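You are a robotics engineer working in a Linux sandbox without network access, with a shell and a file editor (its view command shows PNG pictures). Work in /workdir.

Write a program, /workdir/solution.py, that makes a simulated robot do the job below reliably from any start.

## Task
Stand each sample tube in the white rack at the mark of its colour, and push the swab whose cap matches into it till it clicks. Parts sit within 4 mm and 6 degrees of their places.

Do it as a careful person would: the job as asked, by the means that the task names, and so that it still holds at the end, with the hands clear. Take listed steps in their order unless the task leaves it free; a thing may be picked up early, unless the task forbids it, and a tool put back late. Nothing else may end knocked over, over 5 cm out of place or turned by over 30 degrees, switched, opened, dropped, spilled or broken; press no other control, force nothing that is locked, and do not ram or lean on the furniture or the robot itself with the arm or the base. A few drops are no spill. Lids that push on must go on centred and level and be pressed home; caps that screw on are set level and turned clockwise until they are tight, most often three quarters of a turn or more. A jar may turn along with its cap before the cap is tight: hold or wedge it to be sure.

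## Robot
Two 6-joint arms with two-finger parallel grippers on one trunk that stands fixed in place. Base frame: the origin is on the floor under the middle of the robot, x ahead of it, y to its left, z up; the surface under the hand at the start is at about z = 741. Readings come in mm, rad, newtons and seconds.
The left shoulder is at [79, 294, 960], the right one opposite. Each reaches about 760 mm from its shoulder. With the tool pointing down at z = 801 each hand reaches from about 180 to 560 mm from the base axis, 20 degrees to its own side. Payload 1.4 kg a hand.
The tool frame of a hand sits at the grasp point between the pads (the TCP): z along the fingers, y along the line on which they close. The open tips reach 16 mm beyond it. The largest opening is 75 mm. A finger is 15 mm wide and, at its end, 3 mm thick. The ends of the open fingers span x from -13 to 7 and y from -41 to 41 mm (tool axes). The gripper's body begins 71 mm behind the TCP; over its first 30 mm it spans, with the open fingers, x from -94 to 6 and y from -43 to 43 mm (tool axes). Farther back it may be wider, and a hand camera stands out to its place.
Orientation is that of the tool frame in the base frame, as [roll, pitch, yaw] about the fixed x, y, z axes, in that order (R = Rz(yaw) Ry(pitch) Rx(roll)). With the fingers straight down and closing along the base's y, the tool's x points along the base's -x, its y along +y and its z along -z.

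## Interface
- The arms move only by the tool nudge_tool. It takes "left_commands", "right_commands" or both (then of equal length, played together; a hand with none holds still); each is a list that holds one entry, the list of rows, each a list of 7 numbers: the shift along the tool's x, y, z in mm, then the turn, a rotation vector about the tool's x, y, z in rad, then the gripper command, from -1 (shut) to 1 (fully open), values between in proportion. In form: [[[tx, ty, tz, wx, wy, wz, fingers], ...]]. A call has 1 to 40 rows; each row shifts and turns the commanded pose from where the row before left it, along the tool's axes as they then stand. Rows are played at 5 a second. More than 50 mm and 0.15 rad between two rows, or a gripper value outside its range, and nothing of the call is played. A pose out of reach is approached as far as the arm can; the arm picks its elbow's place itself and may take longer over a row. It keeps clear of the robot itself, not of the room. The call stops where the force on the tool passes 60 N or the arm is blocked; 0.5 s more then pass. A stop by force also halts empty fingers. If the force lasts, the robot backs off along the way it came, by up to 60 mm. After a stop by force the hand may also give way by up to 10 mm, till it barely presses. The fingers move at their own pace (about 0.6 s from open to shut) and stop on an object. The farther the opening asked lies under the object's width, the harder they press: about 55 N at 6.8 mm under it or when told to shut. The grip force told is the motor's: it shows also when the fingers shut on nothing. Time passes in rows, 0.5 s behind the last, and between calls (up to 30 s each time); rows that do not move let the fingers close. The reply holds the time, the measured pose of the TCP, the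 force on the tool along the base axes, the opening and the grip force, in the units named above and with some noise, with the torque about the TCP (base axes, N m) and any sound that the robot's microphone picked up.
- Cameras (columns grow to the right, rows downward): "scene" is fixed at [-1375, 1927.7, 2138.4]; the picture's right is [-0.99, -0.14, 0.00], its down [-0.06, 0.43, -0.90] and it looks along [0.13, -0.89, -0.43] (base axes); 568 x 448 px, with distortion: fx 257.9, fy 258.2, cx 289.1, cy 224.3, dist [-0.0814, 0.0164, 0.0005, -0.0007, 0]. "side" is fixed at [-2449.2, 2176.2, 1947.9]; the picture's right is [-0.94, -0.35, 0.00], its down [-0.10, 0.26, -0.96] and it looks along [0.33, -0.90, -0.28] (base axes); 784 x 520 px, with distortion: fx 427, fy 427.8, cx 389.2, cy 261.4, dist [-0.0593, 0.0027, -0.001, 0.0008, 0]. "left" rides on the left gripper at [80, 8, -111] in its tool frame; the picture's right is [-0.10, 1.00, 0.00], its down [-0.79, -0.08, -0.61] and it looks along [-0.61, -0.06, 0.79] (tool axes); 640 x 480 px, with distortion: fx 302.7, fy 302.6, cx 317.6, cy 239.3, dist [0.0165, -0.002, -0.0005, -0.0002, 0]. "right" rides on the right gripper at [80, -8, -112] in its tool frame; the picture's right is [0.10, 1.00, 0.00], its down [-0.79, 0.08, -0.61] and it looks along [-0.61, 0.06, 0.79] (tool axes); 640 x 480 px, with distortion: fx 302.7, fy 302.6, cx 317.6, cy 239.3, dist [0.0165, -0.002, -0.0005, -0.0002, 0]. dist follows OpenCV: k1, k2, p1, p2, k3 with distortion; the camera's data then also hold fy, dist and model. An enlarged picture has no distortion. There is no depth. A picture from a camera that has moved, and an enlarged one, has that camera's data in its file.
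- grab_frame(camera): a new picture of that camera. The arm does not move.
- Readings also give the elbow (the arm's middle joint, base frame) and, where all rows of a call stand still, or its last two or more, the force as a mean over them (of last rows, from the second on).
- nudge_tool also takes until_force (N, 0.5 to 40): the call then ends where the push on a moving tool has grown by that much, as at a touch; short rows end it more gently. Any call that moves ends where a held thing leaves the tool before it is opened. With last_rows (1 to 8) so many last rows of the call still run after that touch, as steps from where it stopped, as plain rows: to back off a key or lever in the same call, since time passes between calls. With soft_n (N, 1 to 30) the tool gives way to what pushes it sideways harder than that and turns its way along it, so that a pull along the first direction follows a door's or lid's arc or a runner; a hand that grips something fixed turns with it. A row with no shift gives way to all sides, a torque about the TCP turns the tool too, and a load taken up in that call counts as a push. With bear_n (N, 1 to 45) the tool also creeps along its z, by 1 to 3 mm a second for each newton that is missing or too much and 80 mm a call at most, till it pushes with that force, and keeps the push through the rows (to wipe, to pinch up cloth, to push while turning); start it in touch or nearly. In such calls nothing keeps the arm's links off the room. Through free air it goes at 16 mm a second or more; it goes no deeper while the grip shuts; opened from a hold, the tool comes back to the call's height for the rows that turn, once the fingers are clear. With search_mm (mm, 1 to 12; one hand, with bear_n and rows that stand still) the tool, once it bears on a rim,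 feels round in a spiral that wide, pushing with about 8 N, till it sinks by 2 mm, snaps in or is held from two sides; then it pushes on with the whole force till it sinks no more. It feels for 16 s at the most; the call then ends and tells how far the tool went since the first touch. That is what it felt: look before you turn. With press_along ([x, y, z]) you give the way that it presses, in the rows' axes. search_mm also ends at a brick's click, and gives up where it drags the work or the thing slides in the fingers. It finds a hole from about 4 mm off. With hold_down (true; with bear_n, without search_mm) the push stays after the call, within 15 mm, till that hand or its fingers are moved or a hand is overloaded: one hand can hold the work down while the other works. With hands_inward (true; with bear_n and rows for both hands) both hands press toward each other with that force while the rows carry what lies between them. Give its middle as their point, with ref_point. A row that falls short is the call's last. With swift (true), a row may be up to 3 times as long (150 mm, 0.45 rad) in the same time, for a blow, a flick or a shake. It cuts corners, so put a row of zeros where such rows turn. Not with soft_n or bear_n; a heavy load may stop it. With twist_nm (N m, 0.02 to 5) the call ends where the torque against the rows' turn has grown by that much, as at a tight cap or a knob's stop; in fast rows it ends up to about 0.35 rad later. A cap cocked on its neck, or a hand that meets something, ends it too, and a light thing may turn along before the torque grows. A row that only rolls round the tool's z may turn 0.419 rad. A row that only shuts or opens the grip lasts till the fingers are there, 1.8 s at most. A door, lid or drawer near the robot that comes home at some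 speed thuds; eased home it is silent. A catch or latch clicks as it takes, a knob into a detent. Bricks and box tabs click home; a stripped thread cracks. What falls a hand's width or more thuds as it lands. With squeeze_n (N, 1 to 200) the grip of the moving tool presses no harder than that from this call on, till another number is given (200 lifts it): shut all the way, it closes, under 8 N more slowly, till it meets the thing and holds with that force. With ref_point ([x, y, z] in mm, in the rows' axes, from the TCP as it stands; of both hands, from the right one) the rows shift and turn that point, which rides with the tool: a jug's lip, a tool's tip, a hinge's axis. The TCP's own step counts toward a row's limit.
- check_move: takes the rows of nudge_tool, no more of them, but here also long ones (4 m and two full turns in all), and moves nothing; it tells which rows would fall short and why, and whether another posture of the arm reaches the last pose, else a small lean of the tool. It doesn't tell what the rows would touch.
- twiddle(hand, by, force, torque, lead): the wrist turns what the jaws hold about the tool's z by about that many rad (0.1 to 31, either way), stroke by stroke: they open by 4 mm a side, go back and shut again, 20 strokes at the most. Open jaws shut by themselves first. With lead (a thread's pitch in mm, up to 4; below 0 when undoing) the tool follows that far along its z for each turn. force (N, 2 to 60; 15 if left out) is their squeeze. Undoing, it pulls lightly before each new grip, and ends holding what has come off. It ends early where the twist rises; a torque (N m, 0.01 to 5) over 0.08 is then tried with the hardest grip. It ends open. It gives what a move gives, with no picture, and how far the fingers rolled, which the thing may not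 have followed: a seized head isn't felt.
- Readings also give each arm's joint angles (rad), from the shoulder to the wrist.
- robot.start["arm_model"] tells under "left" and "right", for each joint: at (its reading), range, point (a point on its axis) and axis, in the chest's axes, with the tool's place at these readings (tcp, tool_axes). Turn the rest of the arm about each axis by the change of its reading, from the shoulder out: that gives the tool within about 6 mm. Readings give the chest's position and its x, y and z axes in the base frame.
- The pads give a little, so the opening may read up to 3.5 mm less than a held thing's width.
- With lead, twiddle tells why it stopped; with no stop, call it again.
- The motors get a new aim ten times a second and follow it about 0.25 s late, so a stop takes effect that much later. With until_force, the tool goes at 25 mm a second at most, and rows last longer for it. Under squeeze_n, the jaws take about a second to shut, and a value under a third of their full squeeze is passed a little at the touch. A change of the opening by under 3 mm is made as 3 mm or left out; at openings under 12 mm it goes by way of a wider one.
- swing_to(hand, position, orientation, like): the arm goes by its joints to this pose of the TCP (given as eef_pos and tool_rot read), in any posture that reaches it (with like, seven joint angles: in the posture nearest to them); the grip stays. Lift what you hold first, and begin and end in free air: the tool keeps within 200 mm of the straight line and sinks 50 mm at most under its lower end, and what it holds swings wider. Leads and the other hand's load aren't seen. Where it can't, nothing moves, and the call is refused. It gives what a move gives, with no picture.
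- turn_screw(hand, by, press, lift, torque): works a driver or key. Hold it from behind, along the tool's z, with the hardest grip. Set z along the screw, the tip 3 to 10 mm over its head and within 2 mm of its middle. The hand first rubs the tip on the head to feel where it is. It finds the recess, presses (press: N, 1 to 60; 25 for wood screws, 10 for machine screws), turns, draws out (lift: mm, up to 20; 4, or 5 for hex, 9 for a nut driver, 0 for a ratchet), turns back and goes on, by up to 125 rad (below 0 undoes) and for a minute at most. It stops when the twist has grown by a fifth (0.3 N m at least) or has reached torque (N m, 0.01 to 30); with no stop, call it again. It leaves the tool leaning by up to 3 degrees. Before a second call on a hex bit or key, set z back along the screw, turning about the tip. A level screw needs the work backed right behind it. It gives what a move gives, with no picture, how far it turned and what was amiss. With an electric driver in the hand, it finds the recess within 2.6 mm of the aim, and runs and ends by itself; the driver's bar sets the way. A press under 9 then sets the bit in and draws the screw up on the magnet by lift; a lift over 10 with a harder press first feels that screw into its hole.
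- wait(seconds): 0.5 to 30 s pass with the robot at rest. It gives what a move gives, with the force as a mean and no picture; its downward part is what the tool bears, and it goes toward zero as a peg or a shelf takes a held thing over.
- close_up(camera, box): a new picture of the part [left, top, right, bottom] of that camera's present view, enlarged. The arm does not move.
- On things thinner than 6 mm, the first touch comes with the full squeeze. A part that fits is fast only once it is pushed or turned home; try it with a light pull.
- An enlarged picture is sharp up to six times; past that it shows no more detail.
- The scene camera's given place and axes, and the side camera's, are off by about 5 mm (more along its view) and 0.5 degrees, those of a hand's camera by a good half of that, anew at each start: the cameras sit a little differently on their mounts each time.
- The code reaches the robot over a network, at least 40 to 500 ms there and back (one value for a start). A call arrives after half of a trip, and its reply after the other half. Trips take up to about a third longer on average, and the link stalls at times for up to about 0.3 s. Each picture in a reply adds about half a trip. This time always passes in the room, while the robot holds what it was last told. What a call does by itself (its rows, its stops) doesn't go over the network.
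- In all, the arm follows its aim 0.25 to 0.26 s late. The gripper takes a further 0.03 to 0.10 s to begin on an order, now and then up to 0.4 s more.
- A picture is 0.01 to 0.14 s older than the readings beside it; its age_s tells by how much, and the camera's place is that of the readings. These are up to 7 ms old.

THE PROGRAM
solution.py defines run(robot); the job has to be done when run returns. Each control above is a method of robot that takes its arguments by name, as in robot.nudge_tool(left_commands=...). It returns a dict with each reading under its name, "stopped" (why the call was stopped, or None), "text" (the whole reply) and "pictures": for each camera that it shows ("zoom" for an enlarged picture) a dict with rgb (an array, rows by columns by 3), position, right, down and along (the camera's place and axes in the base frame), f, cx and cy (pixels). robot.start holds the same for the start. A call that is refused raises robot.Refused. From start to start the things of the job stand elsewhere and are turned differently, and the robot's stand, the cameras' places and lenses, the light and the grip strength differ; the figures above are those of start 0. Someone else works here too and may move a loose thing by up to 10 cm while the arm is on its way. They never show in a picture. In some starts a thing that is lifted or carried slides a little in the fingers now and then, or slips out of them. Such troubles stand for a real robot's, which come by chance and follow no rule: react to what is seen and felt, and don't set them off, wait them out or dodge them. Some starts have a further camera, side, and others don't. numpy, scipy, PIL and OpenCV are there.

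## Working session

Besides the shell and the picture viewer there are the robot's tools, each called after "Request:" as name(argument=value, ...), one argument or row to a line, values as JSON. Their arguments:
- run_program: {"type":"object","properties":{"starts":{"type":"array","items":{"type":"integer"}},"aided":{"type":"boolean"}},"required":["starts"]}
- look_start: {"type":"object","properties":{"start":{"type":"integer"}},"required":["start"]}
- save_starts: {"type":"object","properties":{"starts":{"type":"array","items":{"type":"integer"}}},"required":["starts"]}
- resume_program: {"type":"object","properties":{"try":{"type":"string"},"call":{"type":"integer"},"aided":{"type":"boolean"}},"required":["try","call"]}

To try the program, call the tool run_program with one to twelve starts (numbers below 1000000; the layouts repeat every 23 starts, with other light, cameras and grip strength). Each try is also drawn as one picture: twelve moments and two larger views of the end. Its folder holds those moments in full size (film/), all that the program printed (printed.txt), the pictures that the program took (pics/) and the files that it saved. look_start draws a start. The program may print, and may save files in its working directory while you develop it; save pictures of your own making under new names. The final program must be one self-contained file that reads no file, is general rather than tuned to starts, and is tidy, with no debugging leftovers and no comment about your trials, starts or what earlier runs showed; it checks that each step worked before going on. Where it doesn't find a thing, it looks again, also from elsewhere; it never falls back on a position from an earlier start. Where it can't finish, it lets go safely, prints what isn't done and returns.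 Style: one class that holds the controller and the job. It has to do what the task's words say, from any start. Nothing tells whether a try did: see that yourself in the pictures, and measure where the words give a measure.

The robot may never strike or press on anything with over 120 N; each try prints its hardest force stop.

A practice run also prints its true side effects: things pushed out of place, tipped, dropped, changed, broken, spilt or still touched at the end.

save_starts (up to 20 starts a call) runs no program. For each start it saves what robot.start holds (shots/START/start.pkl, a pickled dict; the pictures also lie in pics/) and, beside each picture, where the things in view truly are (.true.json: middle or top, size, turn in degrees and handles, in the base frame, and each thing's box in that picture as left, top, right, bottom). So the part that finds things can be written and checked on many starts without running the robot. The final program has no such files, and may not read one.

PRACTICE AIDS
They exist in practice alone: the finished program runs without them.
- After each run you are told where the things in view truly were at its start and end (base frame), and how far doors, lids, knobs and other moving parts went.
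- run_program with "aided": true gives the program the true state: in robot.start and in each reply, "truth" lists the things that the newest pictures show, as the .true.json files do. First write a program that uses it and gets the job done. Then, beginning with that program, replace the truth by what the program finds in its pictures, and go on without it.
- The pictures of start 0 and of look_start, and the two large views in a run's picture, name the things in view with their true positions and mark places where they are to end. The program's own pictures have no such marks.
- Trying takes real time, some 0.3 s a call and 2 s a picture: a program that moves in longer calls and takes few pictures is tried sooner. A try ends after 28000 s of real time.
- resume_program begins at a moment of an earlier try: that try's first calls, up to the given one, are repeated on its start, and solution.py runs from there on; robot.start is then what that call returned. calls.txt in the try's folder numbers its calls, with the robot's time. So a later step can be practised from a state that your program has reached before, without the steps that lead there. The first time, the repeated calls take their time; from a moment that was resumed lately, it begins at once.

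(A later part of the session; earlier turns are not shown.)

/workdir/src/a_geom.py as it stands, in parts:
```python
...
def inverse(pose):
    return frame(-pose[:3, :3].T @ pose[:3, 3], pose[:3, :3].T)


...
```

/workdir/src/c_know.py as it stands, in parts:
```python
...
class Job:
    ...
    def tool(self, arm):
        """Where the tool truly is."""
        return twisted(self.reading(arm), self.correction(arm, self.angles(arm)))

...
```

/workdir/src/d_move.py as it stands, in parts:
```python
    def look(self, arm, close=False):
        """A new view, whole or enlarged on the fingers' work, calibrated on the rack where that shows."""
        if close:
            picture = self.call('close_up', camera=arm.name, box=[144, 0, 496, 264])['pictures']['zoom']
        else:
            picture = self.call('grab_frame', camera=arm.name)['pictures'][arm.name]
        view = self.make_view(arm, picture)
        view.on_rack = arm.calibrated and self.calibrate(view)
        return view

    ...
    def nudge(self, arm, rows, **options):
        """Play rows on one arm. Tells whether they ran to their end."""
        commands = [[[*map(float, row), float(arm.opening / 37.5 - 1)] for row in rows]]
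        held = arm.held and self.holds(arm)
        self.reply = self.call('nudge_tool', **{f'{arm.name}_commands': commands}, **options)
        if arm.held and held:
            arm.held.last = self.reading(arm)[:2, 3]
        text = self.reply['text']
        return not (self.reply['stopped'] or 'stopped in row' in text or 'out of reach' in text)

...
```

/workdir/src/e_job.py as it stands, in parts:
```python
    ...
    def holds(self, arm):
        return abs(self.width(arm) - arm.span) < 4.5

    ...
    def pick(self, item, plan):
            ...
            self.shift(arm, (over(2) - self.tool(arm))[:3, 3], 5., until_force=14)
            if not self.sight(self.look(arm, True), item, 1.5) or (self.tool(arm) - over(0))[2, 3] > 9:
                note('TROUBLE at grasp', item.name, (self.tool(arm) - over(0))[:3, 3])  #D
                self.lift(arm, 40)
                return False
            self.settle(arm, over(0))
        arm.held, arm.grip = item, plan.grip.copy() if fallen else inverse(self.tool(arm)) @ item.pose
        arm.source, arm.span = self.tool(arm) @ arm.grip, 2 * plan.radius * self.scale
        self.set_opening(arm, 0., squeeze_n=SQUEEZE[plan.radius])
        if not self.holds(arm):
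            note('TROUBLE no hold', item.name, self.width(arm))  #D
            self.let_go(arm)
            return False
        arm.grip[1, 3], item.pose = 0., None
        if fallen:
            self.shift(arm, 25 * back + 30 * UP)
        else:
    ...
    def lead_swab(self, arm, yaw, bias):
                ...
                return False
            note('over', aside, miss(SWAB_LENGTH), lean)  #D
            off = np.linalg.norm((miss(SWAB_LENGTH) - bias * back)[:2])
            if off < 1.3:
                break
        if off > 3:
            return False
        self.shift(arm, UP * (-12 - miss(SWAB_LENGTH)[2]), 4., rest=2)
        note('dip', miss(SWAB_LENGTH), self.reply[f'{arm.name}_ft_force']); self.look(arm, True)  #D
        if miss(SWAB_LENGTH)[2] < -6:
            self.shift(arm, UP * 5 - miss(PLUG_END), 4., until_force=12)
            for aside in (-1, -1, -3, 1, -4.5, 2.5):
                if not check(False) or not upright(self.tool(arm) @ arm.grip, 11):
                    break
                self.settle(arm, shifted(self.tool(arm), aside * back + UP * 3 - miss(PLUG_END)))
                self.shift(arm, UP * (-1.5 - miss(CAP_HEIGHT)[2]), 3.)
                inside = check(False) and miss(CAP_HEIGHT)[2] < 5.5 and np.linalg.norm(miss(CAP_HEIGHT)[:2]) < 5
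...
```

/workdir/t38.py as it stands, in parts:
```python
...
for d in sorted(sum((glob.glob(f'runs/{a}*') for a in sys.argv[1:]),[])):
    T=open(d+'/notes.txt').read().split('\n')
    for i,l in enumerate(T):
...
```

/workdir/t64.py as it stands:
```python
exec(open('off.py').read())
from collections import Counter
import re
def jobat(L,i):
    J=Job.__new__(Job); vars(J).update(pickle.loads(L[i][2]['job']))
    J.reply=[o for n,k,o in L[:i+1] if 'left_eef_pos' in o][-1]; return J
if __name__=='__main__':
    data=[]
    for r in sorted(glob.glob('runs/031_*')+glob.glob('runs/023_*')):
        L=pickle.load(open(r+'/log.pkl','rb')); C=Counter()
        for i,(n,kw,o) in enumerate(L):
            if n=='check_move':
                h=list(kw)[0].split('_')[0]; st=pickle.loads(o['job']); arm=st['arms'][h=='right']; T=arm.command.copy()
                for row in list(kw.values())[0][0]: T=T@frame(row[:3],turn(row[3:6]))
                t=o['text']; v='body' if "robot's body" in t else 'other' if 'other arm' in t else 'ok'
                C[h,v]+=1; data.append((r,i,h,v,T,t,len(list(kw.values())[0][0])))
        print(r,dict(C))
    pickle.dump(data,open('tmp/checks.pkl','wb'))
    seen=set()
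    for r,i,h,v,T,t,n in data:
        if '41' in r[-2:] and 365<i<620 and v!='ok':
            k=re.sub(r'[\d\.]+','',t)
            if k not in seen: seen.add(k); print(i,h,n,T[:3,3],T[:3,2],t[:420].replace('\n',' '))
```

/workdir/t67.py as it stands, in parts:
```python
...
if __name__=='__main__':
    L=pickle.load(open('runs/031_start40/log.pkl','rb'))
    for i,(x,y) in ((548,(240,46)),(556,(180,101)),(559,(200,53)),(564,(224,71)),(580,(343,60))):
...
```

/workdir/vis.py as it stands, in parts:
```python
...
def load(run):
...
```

View /workdir/tmp/s.png

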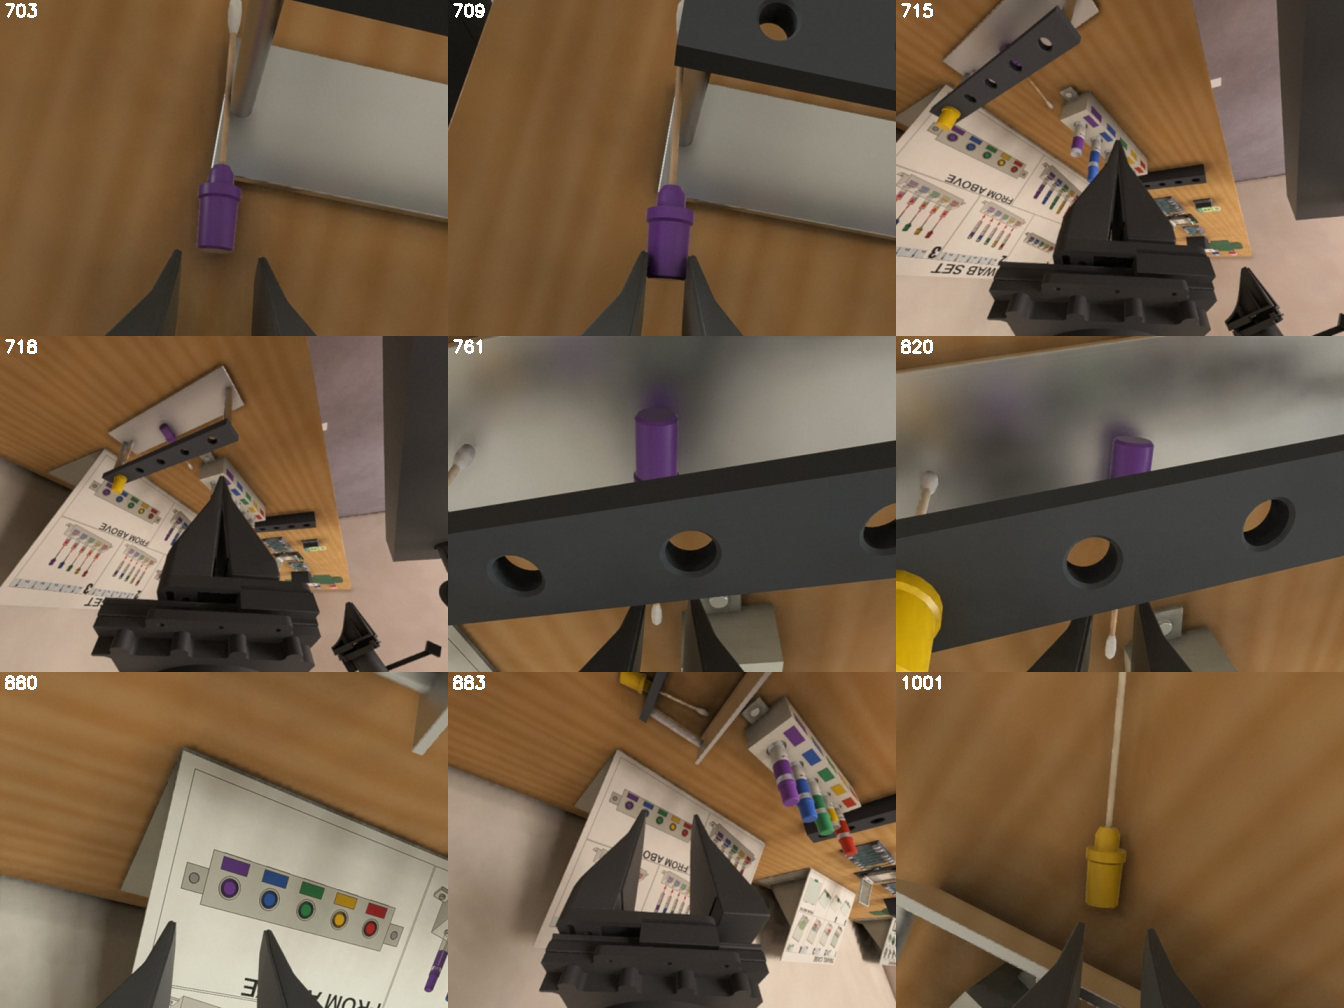

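```bash
cd /workdir && cat > t72.py <<'E'
exec(open('t64.py').read().split("if __name__")[0])
F=[]
for r in sorted(glob.glob('runs/032_*')+glob.glob('runs/031_start3[567]')+glob.glob('runs/031_start40')):
    L=pickle.load(open(r+'/log.pkl','rb')); T=open(r+'/notes.txt').read().split('\n')
    for k,l in enumerate(T):
        w=l.split()
        if len(w)>3 and w[2]=='settle' and not (r.endswith('45') and int(w[0][1:])>820):
            c=int(w[0][1:]); n,kw,o=L[c]
            if n=='nudge_tool': h=[x for x in kw if 'commands' in x][0].split('_')[0]; F.append((np.linalg.norm(o[h+'_ft_force']),r[5:],c))
        if len(w)>3 and w[2]=='PICK' and l.endswith('))') and 'array' not in l:
            c=int(w[0][1:]); h=w[5]
            for i in range(c+1,min(c+25,len(L))):
                if L[i][0] in('grab_frame',): i=None; break
                if 'squeeze_n' in L[i][1]: break
            else: continue
            if i is None: continue
            J=jobat(L,i-1); arm=J.arms[h=='right']; it=J.items[w[4],w[3]]
            if it.pose is None: continue
            g=(inverse(J.tool(arm))@it.pose)[:3,3]; t=np.radians(int(w[6])); want=np.array([-1-it.holds[0][0]*J.scale*np.sin(t),0,10-it.holds[0][0]*J.scale*np.cos(t)])
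            prev=[o for n,kk,o in L[:i-1] if 'left_eef_pos' in o][-1]
            got=[x for x in T[k:k+30] if ' grip ' in x and int(x.split()[0][1:])<=i+3]
            m=np.array(re.findall(r'\[([-\d\. ]+)\]',got[0])[0].split(),float)-want if got else None
            print(r[5:],i,w[4],h[0],l[l.rindex(' ('):].split(', np')[0],(L[i-1][2]['stopped'] or 'ran')[11:17],'by readings',(g-want).round(0),'seen',m if m is None else m.round(0),prev[h+'_ft_force'],L[i-1][2][h+'_ft_force'])
F.sort(); print(len(F),np.percentile([f[0] for f in F],[50,99,99.9]),[(round(f[0]),*f[1:]) for f in F[-6:]])
E
python t72.py
```

```text
031_start35 323 tube r  (63, 13, 345, 13 row 10 by readings [2. 2. 5.] seen [ 1. -0.  5.] [-3.4, -3.9, 1.8] [-3.7, -4.7, 2.8]
031_start35 432 swab l  (31, 8, 60, 13 row 13 by readings [-1. -2. -7.] seen [ 2.  1. -9.] [-0.9, 0.4, 1.4] [-1.6, 3.9, -0.4]
031_start35 521 swab r  (53, 8, 15, 7 row 6  by readings [ 0. -1. 15.] seen [ 2.  0. 11.] [-2.3, -0.5, 3.2] [-0.5, -0.5, 1.8]
031_start36 131 tube l  (53, 13, 15, 13 row 8  by readings [ 1. -1.  6.] seen [0. 0. 5.] [-1.6, 0.7, 1.5] [-4.1, 4.2, 2.1]
031_start36 452 tube l  (63, 13, 15, 13 row 9  by readings [ 1. -1.  6.] seen [1. 0. 7.] [-4.2, 3.1, 2.0] [-4.0, 3.9, 2.6]
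031_start36 794 swab r  (58, 8, 345, 7 row 10 by readings [-1. -0.  7.] seen [-1. -0.  8.] [-1.8, -1.8, 1.5] [-6.7, -4.3, 1.8]
031_start36 935 swab l  (58, 8, 0, 13 row 8  by readings [-2. -1.  7.] seen [-1.  0.  4.] [-2.9, 1.8, 2.4] [0.9, -1.4, 1.3]
031_start36 1043 tube l  (58, 13, 0, 7 row 11 by readings [-0.  1.  0.] seen [-1.  0.  1.] [-2.9, 2.4, 2.8] [-3.4, 3.2, 2.3]
031_start37 274 tube r  (53, 13, 15, 13 row 8  by readings [-1. -1.  5.] seen [-1.  0.  5.] [-0.9, 0.5, 1.7] [0.2, -1.7, 3.8]
031_start37 302 tube r  (42, 13, 0, 13 row 8  by readings [-1.  1.  8.] seen [-1. -0.  8.] [-2.8, -0.3, 1.9] [-1.3, -2.1, 5.4]
031_start37 498 swab r  (63, 8, 0, 13 row 10 by readings [-2.  2.  2.] seen [-1. -0.  1.] [-0.5, -0.1, 2.9] [-2.4, -1.4, 1.5]
031_start40 395 tube r  (63, 13, 345, 13 row 9  by readings [ 1. -1.  7.] seen [ 3. -0.  6.] [-2.5, -3.9, 1.9] [-1.9, -3.3, 2.0]
032_start38 65 tube l  (53, 13, 0, 13 row 11 by readings [ 0. -1.  2.] seen [0. 0. 2.] [-0.6, 0.3, 2.1] [-2.7, 0.8, 2.2]
032_start38 190 tube l  (53, 13, 0, 13 row 10 by readings [-0. -1.  2.] seen [-1.  0.  6.] [-2.6, 3.1, 2.2] [-1.6, -0.6, 1.7]
032_start38 292 tube l  (53, 13, 0, 13 row 10 by readings [ 1. -0.  2.] seen [-0.  0.  2.] [0.1, 0.4, 1.4] [-1.5, 1.9, 2.0]
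032_start38 492 swab l  (53, 8, 0, 13 row 8  by readings [-0. -1.  9.] seen [1. 0. 5.] [-1.9, 1.5, 2.8] [-2.3, 3.0, 1.9]
032_start38 604 swab r  (53, 8, 345, 7 row 6  by readings [-1.  0. 17.] seen [ 1.  0. 12.] [-1.0, -3.7, 1.8] [1.5, 2.0, 1.5]
032_start38 751 swab r  (53, 8, 345, 13 row 7  by readings [ 1.  1. 12.] seen [ 1.  0. 13.] [-1.6, -4.8, 2.2] [-1.2, -5.7, 2.1]
032_start39 304 tube l  (53, 13, 15, 13 row 7  by readings [ 1. -1.  9.] seen [1. 0. 6.] [-3.5, 4.5, 1.9] [-2.5, 5.0, 2.7]
032_start39 531 swab l  (53, 8, 15, 13 row 5  by readings [ 1. -2. 20.] seen None [-2.1, 3.6, 1.7] [-2.3, 4.4, 2.7]
032_start39 552 swab l  (63, 8, 15, 7 row 9  by readings [1. 1. 9.] seen [0. 0. 9.] [-3.1, 3.0, 2.4] [-2.3, 3.6, 3.0]
032_start41 437 tube l  (53, 13, 15, 13 row 8  by readings [ 2. -1. 10.] seen [2. 0. 9.] [-0.3, 1.6, 2.1] [-1.2, 3.4, 2.0]
032_start41 810 swab r  (58, 8, 345, 13 row 6  by readings [ 1.  2. 15.] seen [ 4.  0. 11.] [0.2, -2.7, 1.6] [-1.6, -4.2, 2.5]
032_start41 1005 swab l  (58, 8, 0, 13 row 7  by readings [ 1. -1. 10.] seen [ 2. -0.  4.] [-1.9, 2.4, 2.7] [-0.4, 1.5, 1.7]
032_start42 118 tube l  (63, 13, 0, 13  by readings [ 0.  1. -0.] seen [ 0. -0.  1.] [-1.7, 0.5, 1.8] [-2.2, -3.5, 8.0]
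032_start42 317 tube l  (53, 13, 15, 13 row 12 by readings [-0. -1.  2.] seen [-2.  0.  6.] [-0.6, 1.9, 1.8] [-1.4, -1.8, 4.5]
032_start42 537 swab r  (63, 8, 345, 13 row 9  by readings [-1.  2.  8.] seen [-1.  0.  8.] [-2.7, -5.6, 2.6] [-1.6, -3.9, 0.9]
032_start42 725 swab l  (53, 8, 15, 13 row 6  by readings [-0.  0. 12.] seen None [-1.3, 1.8, 1.9] [-1.4, 1.1, 2.1]
032_start42 746 swab l  (63, 8, 0, 13 row 11 by readings [-2. -0.  3.] seen [-2. -0.  2.] [-0.4, -0.6, 2.2] [-0.8, -2.9, 3.8]
032_start43 147 tube r  (53, 13, 345, 13 row 9  by readings [1. 1. 8.] seen [ 0. -0.  7.] [-2.7, -3.3, 1.6] [-3.2, -4.2, 2.9]
032_start43 304 tube r  (58, 13, 345, 13 row 8  by readings [1. 2. 7.] seen [2. 0. 7.] [-2.1, -2.0, 1.2] [-3.2, -4.2, 1.5]
032_start43 570 swab l  (63, 8, 0, 13 row 8  by readings [-0.  0.  6.] seen [ 1. -0.  4.] [0.3, -0.1, 2.1] [4.8, 1.9, 2.6]
032_start43 722 swab r  (53, 8, 345, 7 row 7  by readings [-0.  2. 15.] seen None [-2.1, -3.4, 2.8] [-2.4, -3.1, 0.6]
032_start43 743 swab r  (58, 8, 345, 13 row 5  by readings [-0.  1. 20.] seen None [2.4, 4.2, 5.8] [-3.3, -6.0, 2.9]
032_start43 809 swab r  (53, 8, 345, 13 row 6  by readings [ 2.  1. 17.] seen None [-2.1, -4.5, 2.0] [-2.3, -4.5, 2.0]
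032_start43 830 swab r  (58, 8, 0, 13 row 9  by readings [-1.  3.  9.] seen [1. 0. 5.] [-4.2, -3.6, 2.0] [-4.2, -4.4, 2.1]
032_start45 231 tube l  (53, 13, 0, 13 row 10 by readings [0. 1. 1.] seen [0. 0. 1.] [-0.6, -0.7, 1.8] [-2.0, -1.8, 2.4]
032_start45 347 tube l  (53, 13, 0, 13 row 11 by readings [1. 1. 0.] seen [0. 0. 1.] [-0.6, 0.8, 2.2] [-2.6, 0.0, 1.2]
032_start45 507 swab l  (53, 8, 0, 13 row 9  by readings [0. 1. 4.] seen [-0.  0.  5.] [-1.4, 2.8, 2.2] [-1.6, 2.9, 1.2]
032_start45 630 swab l  (53, 8, 0, 13 row 8  by readings [-1.  1.  8.] seen [ 0. -0.  5.] [-2.5, 2.0, 0.8] [-2.0, -2.7, 2.7]
032_start45 707 swab r  (53, 8, 0, 13 row 7  by readings [ 1. -0. 11.] seen [ 1.  0. 13.] [-2.0, 0.4, 2.7] [-2.7, 0.5, 1.5]
032_start45 847 swab l  (53, 8, 15, 13 row 9  by readings [ 4. -1.  5.] seen [ 1.  0. 12.] [-0.2, 1.6, 1.7] [-1.3, 4.3, 2.7]
032_start45 901 swab r  (53, 8, 0, 13 row 10 by readings [-2. -0.  2.] seen [-2.  1.  2.] [-5.9, 1.4, 2.4] [-3.2, 0.5, 0.7]
1195 [2.4  8.25 9.73] [(10, '031_start35', 363), (10, '031_start36', 543), (10, '031_start40', 371), (10, '031_start36', 532), (10, '031_start37', 247), (15, '032_start42', 290)]
```

```bash
cd /workdir && wc -l src/*.py && cat src/d_move.py
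```

```text
  166 src/a_geom.py
  226 src/b_vision.py
  242 src/c_know.py
  311 src/d_move.py
  389 src/e_job.py
 1334 total

    def look(self, arm, close=False):
        """A new view, whole or enlarged on the fingers' work, calibrated on the rack where that shows."""
        if close:
            picture = self.call('close_up', camera=arm.name, box=[144, 0, 496, 264])['pictures']['zoom']
        else:
            picture = self.call('grab_frame', camera=arm.name)['pictures'][arm.name]
        view = self.make_view(arm, picture)
        view.on_rack = arm.calibrated and self.calibrate(view)
        return view

    # ------------------------------------------------------------ moving

    def call(self, control, **arguments):
        """Use one of the robot's controls, listening for a cap's click."""
        reply = getattr(self.robot, control)(**arguments)
        self.clicked |= any(sound in str(reply.get('heard')) for sound in ('snap', 'click'))
        note('reply', [l for l in reply['text'].split('\n') if not l.startswith(('left_', 'right_', 'time', 'head', 'chest', 'left joints', 'right joints', 'stops so')) and 'times;' not in l and 'every row' not in l and 'would fall' not in l and 'taken' not in l and 'pics/' not in l], None)  #D
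        return reply

    def nudge(self, arm, rows, **options):
        """Play rows on one arm. Tells whether they ran to their end."""
        commands = [[[*map(float, row), float(arm.opening / 37.5 - 1)] for row in rows]]
        held = arm.held and self.holds(arm)
        self.reply = self.call('nudge_tool', **{f'{arm.name}_commands': commands}, **options)
        if arm.held and held:
            arm.held.last = self.reading(arm)[:2, 3]
        text = self.reply['text']
        return not (self.reply['stopped'] or 'stopped in row' in text or 'out of reach' in text)

    def play(self, arm, poses, step=25., rest=3, **options):
        """Lead the commanded pose through poses in straight lines. Tells whether it got through."""
        rows, track = [], [arm.command]
        for pose in poses:
            twist = twist_to(track[-1], pose)
            count = int(max(np.linalg.norm(twist[:3]) / step, np.linalg.norm(twist[3:]) / 0.1)) + 1
            for part in [twist / count] * count + [np.zeros(6)] * (rest if pose is poses[-1] else 1):
                rows.append((part.reshape(2, 3) @ track[-1][:3, :3]).ravel())
                track.append(twisted(track[-1], part))
        for first in range(0, len(rows), 40):
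            leg = track[first:first + 41]
            if not self.nudge(arm, rows[first:first + 40], **options):
                # After a stop the command lies at the tool, or on the way as far along as the tool got.
                reading = self.reading(arm)
                way = [twisted(a, share * twist_to(a, b)) for a, b in pairwise(leg) for share in np.linspace(0, 1, 9)]
                way += [reading] * ('measured one' in self.reply['text'])
                arm.command = min(way, key=lambda pose: np.linalg.norm(twist_to(pose, reading) * [1, 1, 1, 50, 50, 50]))
                return False
            arm.command = leg[-1]
        return True

    def shift(self, arm, shift, step=10., **options):
        return self.play(arm, [shifted(arm.command, shift)], step, **options)

    def lift(self, arm, height):
        """Go straight up after a descent."""
        slack = forward(arm, self.angles(arm))[1] @ LIFT_SLACK
        start = shifted(twisted(arm.command, slack), UP)
        return self.play(arm, [start, shifted(start, UP * height)], 8.)

    def settle(self, arm, pose, point=(0, 0, 0), within=0.8):
        """Work the command until a point of the tool lies where it does in the pose.

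        Each correction ends from above, so that the joints' friction acts as it will on the way down.
        """
        gain, before = 1., np.zeros(3)
        for attempt in range(6):
            now = self.tool(arm)
            miss, spin = carry(pose, point) - carry(now, point), twist_to(now, pose)[3:]
            crooked = np.linalg.norm(spin) > np.radians(1 + 0.3 * attempt)
            note('settle', attempt, miss, np.degrees(spin))  #D
            if np.linalg.norm(miss * [1, 1, 0.4]) < within + 0.12 * attempt and not crooked:
                return True
            if miss @ before < -0.3 * before @ before:
                gain = max(0.6 * gain, 0.35)
            spin, before = spin * crooked, miss
            twist = np.r_[gain * miss - np.cross(spin, now[:3, :3] @ point), spin]
            aim = twisted(arm.command, np.kron(np.eye(2), self.reading(arm)[:3, :3] @ now[:3, :3].T) @ twist)
            if not self.play(arm, [shifted(aim, UP * 7), aim], 10., 2):
                return False
        return False

    def set_opening(self, arm, opening, **options):
        arm.opening = opening
        self.nudge(arm, np.zeros((4 if opening else 7, 6)), **options)

    def hand_points(self, arm, pose, opening):
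        """Points on the fingers, the gripper, the camera and the wrist, and the radius to keep clear round each."""
        finger, wrist = finger_hull() + [0, opening / 2, 0], carry(pose, WRIST)
        points = carry(pose, np.vstack([finger, finger * [1, -1, 1], HAND_BALLS[:, :3], arm.mount[:3, 3]]))
        motor = wrist + MOTOR_OFFSET * unit(skew(pose[:3, 2]) @ skew(UP) @ (wrist - arm.shoulder))
        radii = np.r_[np.zeros(2 * len(finger)), HAND_BALLS[:, 3], CAMERA_RADIUS, MOTOR_RADIUS]
        return np.vstack([points, motor]), radii

    def obstacles(self, spared=None):
        """Boxes round the rack, the holders and the items."""
        scale = self.scale
        boxes = [[*carry(self.rack, [-4, 0, 0])[:2], self.state[4], 26 * scale, 115 * scale, 0, self.state[3]]]
        for name, kind in KINDS.items():
            spots, (width, height) = self.holder_spots(name), kind.shelf
            for spot in spots:
                x, y = sorted(spots - spot, key=np.linalg.norm)[:2][-1]
                boxes.append([*spot, np.arctan2(y, x), 27 * scale, width * scale, 1, self.table + height * scale])
        for item in self.items.values():
            if item.pose is not None and item is not spared:
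                fallen = not upright(item.pose)
                for x, y, z in carry(item.pose, np.outer(np.linspace(0, -item.length * scale, 8 if fallen else 1), UP)):
                    boxes.append([x, y, 0, 0, 0, 9 * scale, z + 9 * scale * fallen])
        return np.array(boxes)

    def clearance(self, arm, pose, obstacles, opening=PICK_OPENING, sway=0.):
        """The hand's least gap to the obstacles, if it may sway by so many rad about the grasp."""
        points, radii = self.hand_points(arm, pose, opening)
        levers = np.maximum(np.linalg.norm(points - pose[:3, 3], axis=1) - 30, 0)
        return (gaps(points, obstacles) - radii - sway * levers).min()

    def lowest(self, arm, pose, opening=0.):
        points, radii = self.hand_points(arm, pose, opening)
        return (points[:, 2] - radii).min()

    def raised(self, arm, pose, grip=None, item=None):
        """The pose, lifted until the hand and its load pass over all things."""
        lowest = self.lowest(arm, pose)
        if item:
            lowest = min(lowest, *carry(pose @ grip, [[0, 0, 0], [0, 0, -item.length * self.scale]])[:, 2])
        tallest = 120 if any(thing.seated for thing in self.items.values() if thing.kind == 'swab') else 110
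        return shifted(pose, UP * max(0., self.table + tallest * self.scale + 14 - lowest))

    def travel(self, arm, goal, opening=None):
        """Go up, across and down to a pose of the tool, with the other hand out of the way."""
        other = self.arms[arm is self.arms[0]]
        if not other.parked:
            self.park(other)
        arm.parked = False
        return self.route(arm, goal, opening)

    def way(self, arm, goal):
        """The readings through which the tool goes up, across and down to a pose."""
        now, angles, readings = self.tool(arm), self.angles(arm), []
        twist, swing = twist_to(now, goal), self.as_read(arm, goal, arm.zero)[1] - angles
        stations = [now, goal] if np.linalg.norm(twist[:2]) > 15 or np.linalg.norm(twist[3:]) > 0.2 else []
        if stations and np.abs(swing[3:]).max() > 1.1:
            # A wide turn follows the joints, to keep the wrist in its range.
            stations[1:1] = [forward(arm, angles + share * swing)[0] for share in (1 / 3, 2 / 3)]
        for pose in stations:
            high = self.raised(arm, pose, arm.grip, arm.held)
            inward = unit((arm.shoulder - high[:3, 3]) * [1, 1, 0])
            for pull in range(0, 121, 15):
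                reading, solution, reached = self.as_read(arm, shifted(high, pull * inward), angles, 0.03)
                if reached:
                    break
            readings.append(reading)
            angles = solution
        return readings + [self.as_read(arm, goal, angles)[0]]

    def route(self, arm, goal, opening=None):
        arm.command = twisted(arm.command, 0.3 * twist_to(arm.command, self.reading(arm)))    # keeps it from drifting
        way = self.way(arm, goal)
        if len(way) > 1 and not self.play(arm, [way.pop(0)], rest=0) and 'out of reach' not in self.reply['text']:
            return False
        if opening is not None:
            arm.opening = opening
        if len(way) > 1 and (way[-2] - way[-1])[2, 3] > 30:       # down among the things, feeling for them
            return self.play(arm, way[:-1], rest=2) and self.play(arm, way[-1:], 5., until_force=20)
        return self.play(arm, way, rest=4)

    def unhindered(self, arm, goal):
        """Whether the arm would get to a pose without meeting the robot's body or the parked other arm."""
        track, other = [arm.command] + self.way(arm, goal), self.arms[arm is self.arms[0]]
        rows = [[*map(float, (twist_to(a, b).reshape(2, 3) @ a[:3, :3]).ravel()), 0.] for a, b in pairwise(track)]
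        verdict = self.call('check_move', **{f'{arm.name}_commands': [rows]})['text']
        return not ("robot's body" in verdict or 'other arm' in verdict and other.parked)

    def park(self, arm):
        arm.parked = self.route(arm, frame([270, 370 * arm.side, 985], attitude(5 * arm.side, 25)))

    # ------------------------------------------------------------ choosing postures

    def radial(self, arm, point):
        way = point[:2] - arm.shoulder[:2]
        return np.degrees(np.arctan2(way[1], way[0]))

    def reaches(self, arm, poses, spare=10.):
        """Whether the arm takes up all these poses, with so many mm of reach to spare."""
        angles, margin = arm.zero, 0.006 * np.clip(spare, 2, 10)
        for pose in poses:
            outward = unit((pose[:3, 3] - arm.shoulder) * [1, 1, 0])
            _, angles, reached = self.as_read(arm, shifted(pose, spare * outward), angles, margin)
            if not reached:
                return False
        return True

    def holding(self, grip, top, yaw):
        """The tool's pose, heading for yaw, that holds an item upright with its top at a place."""
        axis = grip[:3, 2]
        rotation = attitude(yaw, np.degrees(np.arctan2(-axis[0], -axis[2])))
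        rotation = aligned(rotation @ grip[:3, :3], UP) @ grip[:3, :3].T
        return frame(top - rotation @ grip[:3, 3], rotation)

    def upright_grip(self, item, tilt):
        """An upright item's pose in the tool's frame as it is taken with this tilt."""
        tips = 16 * np.cos(np.radians(tilt)) + 7.6 * np.sin(np.radians(tilt))
        depth = 9. if item.kind == 'tube' else 20 * self.scale - tips       # the tips stay over a cap's flange
        return frame([-2.5, 0, 0], attitude(0, tilt).T) @ frame(UP * depth)

    def seat(self, item):
        """Where an item's top is to end."""
        height = TUBE_LENGTH - HOLE_DEPTH + (CAP_HEIGHT if item.kind == 'swab' else 0)
        return self.hole(item.colour) + UP * height * self.scale

    def heading(self, arm, item, grip, top, spare, facing=None):
        """The best heading from which to hold an item at a place, with its cost, or None."""
        radial, obstacles = self.radial(arm, top), self.obstacles(item)
        liked = radial if facing is None else facing + 0.3 * (radial - facing)
        for yaw in sorted(radial + np.arange(-70, 71, 7), key=lambda yaw: abs(yaw - liked)):
            low = self.holding(grip, top, yaw)
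            clear = self.clearance(arm, shifted(low, UP * 4), obstacles) > min(3 + spare / 4, 6)
            if (clear and (facing is None or abs(yaw - facing) < 70)
                    and self.reaches(arm, [self.raised(arm, low, grip, item), low], spare)
                    and self.unhindered(arm, low)):
                return yaw, 0.15 * abs(yaw - liked) + 0.1 * abs(yaw - radial)
        return None

    def seating(self, arm, item, grip, spares):
        """The heading from which to seat a held item, with the first of the spares that allows one, or None."""
        headings = (self.heading(arm, item, grip, self.seat(item), spare, self.facing) for spare in spares)
        return next(filter(None, headings), None)

    def plan_upright(self, item):
        """The hand, the grip and the tool's pose with which to take an upright item so that it can be seated."""
        plans = []
        for spare, tilt, arm in product((22, 8, -10), (25, 31, 37, 18, 43, 49, 55, 61), self.arms):
            distance = np.linalg.norm((item.pose[:3, 3] - arm.shoulder)[:2])
            cost = abs(tilt - 25) + 0.03 * distance + 0.05 * (22 - spare) ** 2
            if all(cost < plan.cost for plan in plans):
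                grip = self.upright_grip(item, tilt)
                take = self.heading(arm, item, grip, item.pose[:3, 3], spare)
                put = take and self.seating(arm, item, grip, [spare])
                if put:
                    plans.append(SimpleNamespace(arm=arm, grip=grip, tool=self.holding(grip, item.pose[:3, 3], take[0]),
                                                 opening=PICK_OPENING, depth=0., radius=item.radius, via=None,
                                                 cost=cost + take[1] + put[1]))
                    plans[-1].tilt, plans[-1].put = tilt, put[0]  #D
        return min(plans, key=lambda plan: plan.cost, default=None)

    def leaflet(self, item, pose):
        """Boxes in steps for the leaflet that leans behind the rack; its foot is beyond an item in this pose."""
        foot = max(80, *carry(inverse(self.rack) @ pose, [[0, 0, 0], [0, 0, -item.length]])[:, 0])
        return [[*carry(self.rack, [foot + x + 20, 0, 0])[:2], self.state[4], 20, 250, 0, self.table + 1.4 * x]
                for x in range(20, 160, 20)]

    def low_grasps(self, item, pose, tilts, holds, least, sway=0.1):
        """The ways in reach to hold a fallen item in the fingertips, at least so far clear of all else, best first."""
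        obstacles, level = np.vstack([self.obstacles(item), self.leaflet(item, pose)]), unit(np.cross(UP, pose[:3, 2]))
        pose, ways = frame(pose[:3, 3], np.c_[np.cross(level, pose[:3, 2]), level, pose[:3, 2]]), []
        for tilt, (depth, radius), spin in product(tilts, holds, range(0, 360, 15)):
            grip = frame([-1, 0, 10], attitude(0, tilt).T) @ frame(UP * depth * self.scale)
            tool = pose @ frame(rotation=turn(UP * np.radians(spin))) @ inverse(grip)
            for arm, play in product(self.arms, (13, 7)) if tool[2, 2] < -0.5 else ():
                opening = 2 * radius * self.scale + play
                short = max(self.table - self.lowest(arm, tool, opening), 0) / -tool[2, 2]
                gap = min(self.clearance(arm, tool @ frame(-UP * back), obstacles, width, sway)
                          for back, width in ((0, 0), (0, opening), (42, opening)))
                if short < 4.5 and gap > least:
                    cost = 15 * tool[2, 2] - min(gap, 7) - 0.35 * play + 0.7 * short + 0.03 * depth
                    cost += 0.7 * (item.radius - radius) + 0.001 * np.linalg.norm(arm.shoulder - pose[:3, 3])
                    ways.append(SimpleNamespace(arm=arm, grip=shifted(grip, UP * short), tool=tool @ frame(-UP * short),
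                                                opening=opening, depth=depth * self.scale, radius=radius, via=None,
                                                cost=cost + item.failures * self.chance.uniform(0, 2)))
                    ways[-1].info = (tilt, depth, spin, play, round(gap, 1))  #D
        for way in sorted(ways, key=lambda way: way.cost):
            approach = way.tool @ frame(-48 * UP)
            if self.reaches(way.arm, [approach, way.tool]) and self.unhindered(way.arm, approach):
                yield way

    def direct_grasp(self, item, pose, least):
        """A way to take a fallen item from which it can be turned upright and seated, or None."""
        plans = (plan for tilt in (31, 42, 53, 58, 63)
                 for plan in self.low_grasps(item, pose, [tilt], item.holds[:1], least))
        return next((plan for plan in plans if self.seating(plan.arm, item, plan.grip, [8])), None)

    def handy_places(self, item):
        """Free poses on the table before the rack in which a lying item has a direct grasp."""
        obstacles, along = self.obstacles(item), np.outer(np.linspace(0, -item.length, 5), UP)
        for yaw, y, side in product((105, 125, 90, 145, 75), (90, 45, 135, 0, -45), (1, -1)):
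            middle = self.rack @ frame([-115, y * side, (item.radius - RACK_HEIGHT) * self.scale])
            poses = [middle @ frame(rotation=lying(off - side * np.radians(yaw))) @ frame(UP * 35)
                     for off in (0, -0.1, 0.1)]
            free = gaps(carry(poses[0], along), obstacles).min() > 18
            if free and all(self.direct_grasp(item, pose, 8) for pose in poses[1:]):
                yield poses[0]

    def plan_fallen(self, item):
        """How to take a fallen item: so that it can be seated, or else so that it can be laid down more handily."""
        for arm in self.arms:
            if not arm.parked:
                self.park(arm)
        plan, obstacles = self.direct_grasp(item, item.pose, 6), self.obstacles(item)
        if plan:
            return plan
        places, tilts = list(islice(self.handy_places(item), 6)), (*range(-135, -44, 15), *range(45, 136, 15))
        for plan in self.low_grasps(item, item.pose, tilts, item.holds, -3, 0.05):
            for place in places:
                plan.via = place @ frame(rotation=turn(UP * np.pi * (plan.grip[2, 0] < 0)))
                tool = plan.via @ inverse(plan.grip)
                if (self.clearance(plan.arm, tool, obstacles, sway=0.1) > 8
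                        and self.lowest(plan.arm, tool) > self.table - 2
                        and self.reaches(plan.arm, [shifted(tool, UP * 45), tool]) and self.unhindered(plan.arm, tool)):
                    return plan
        return None
```

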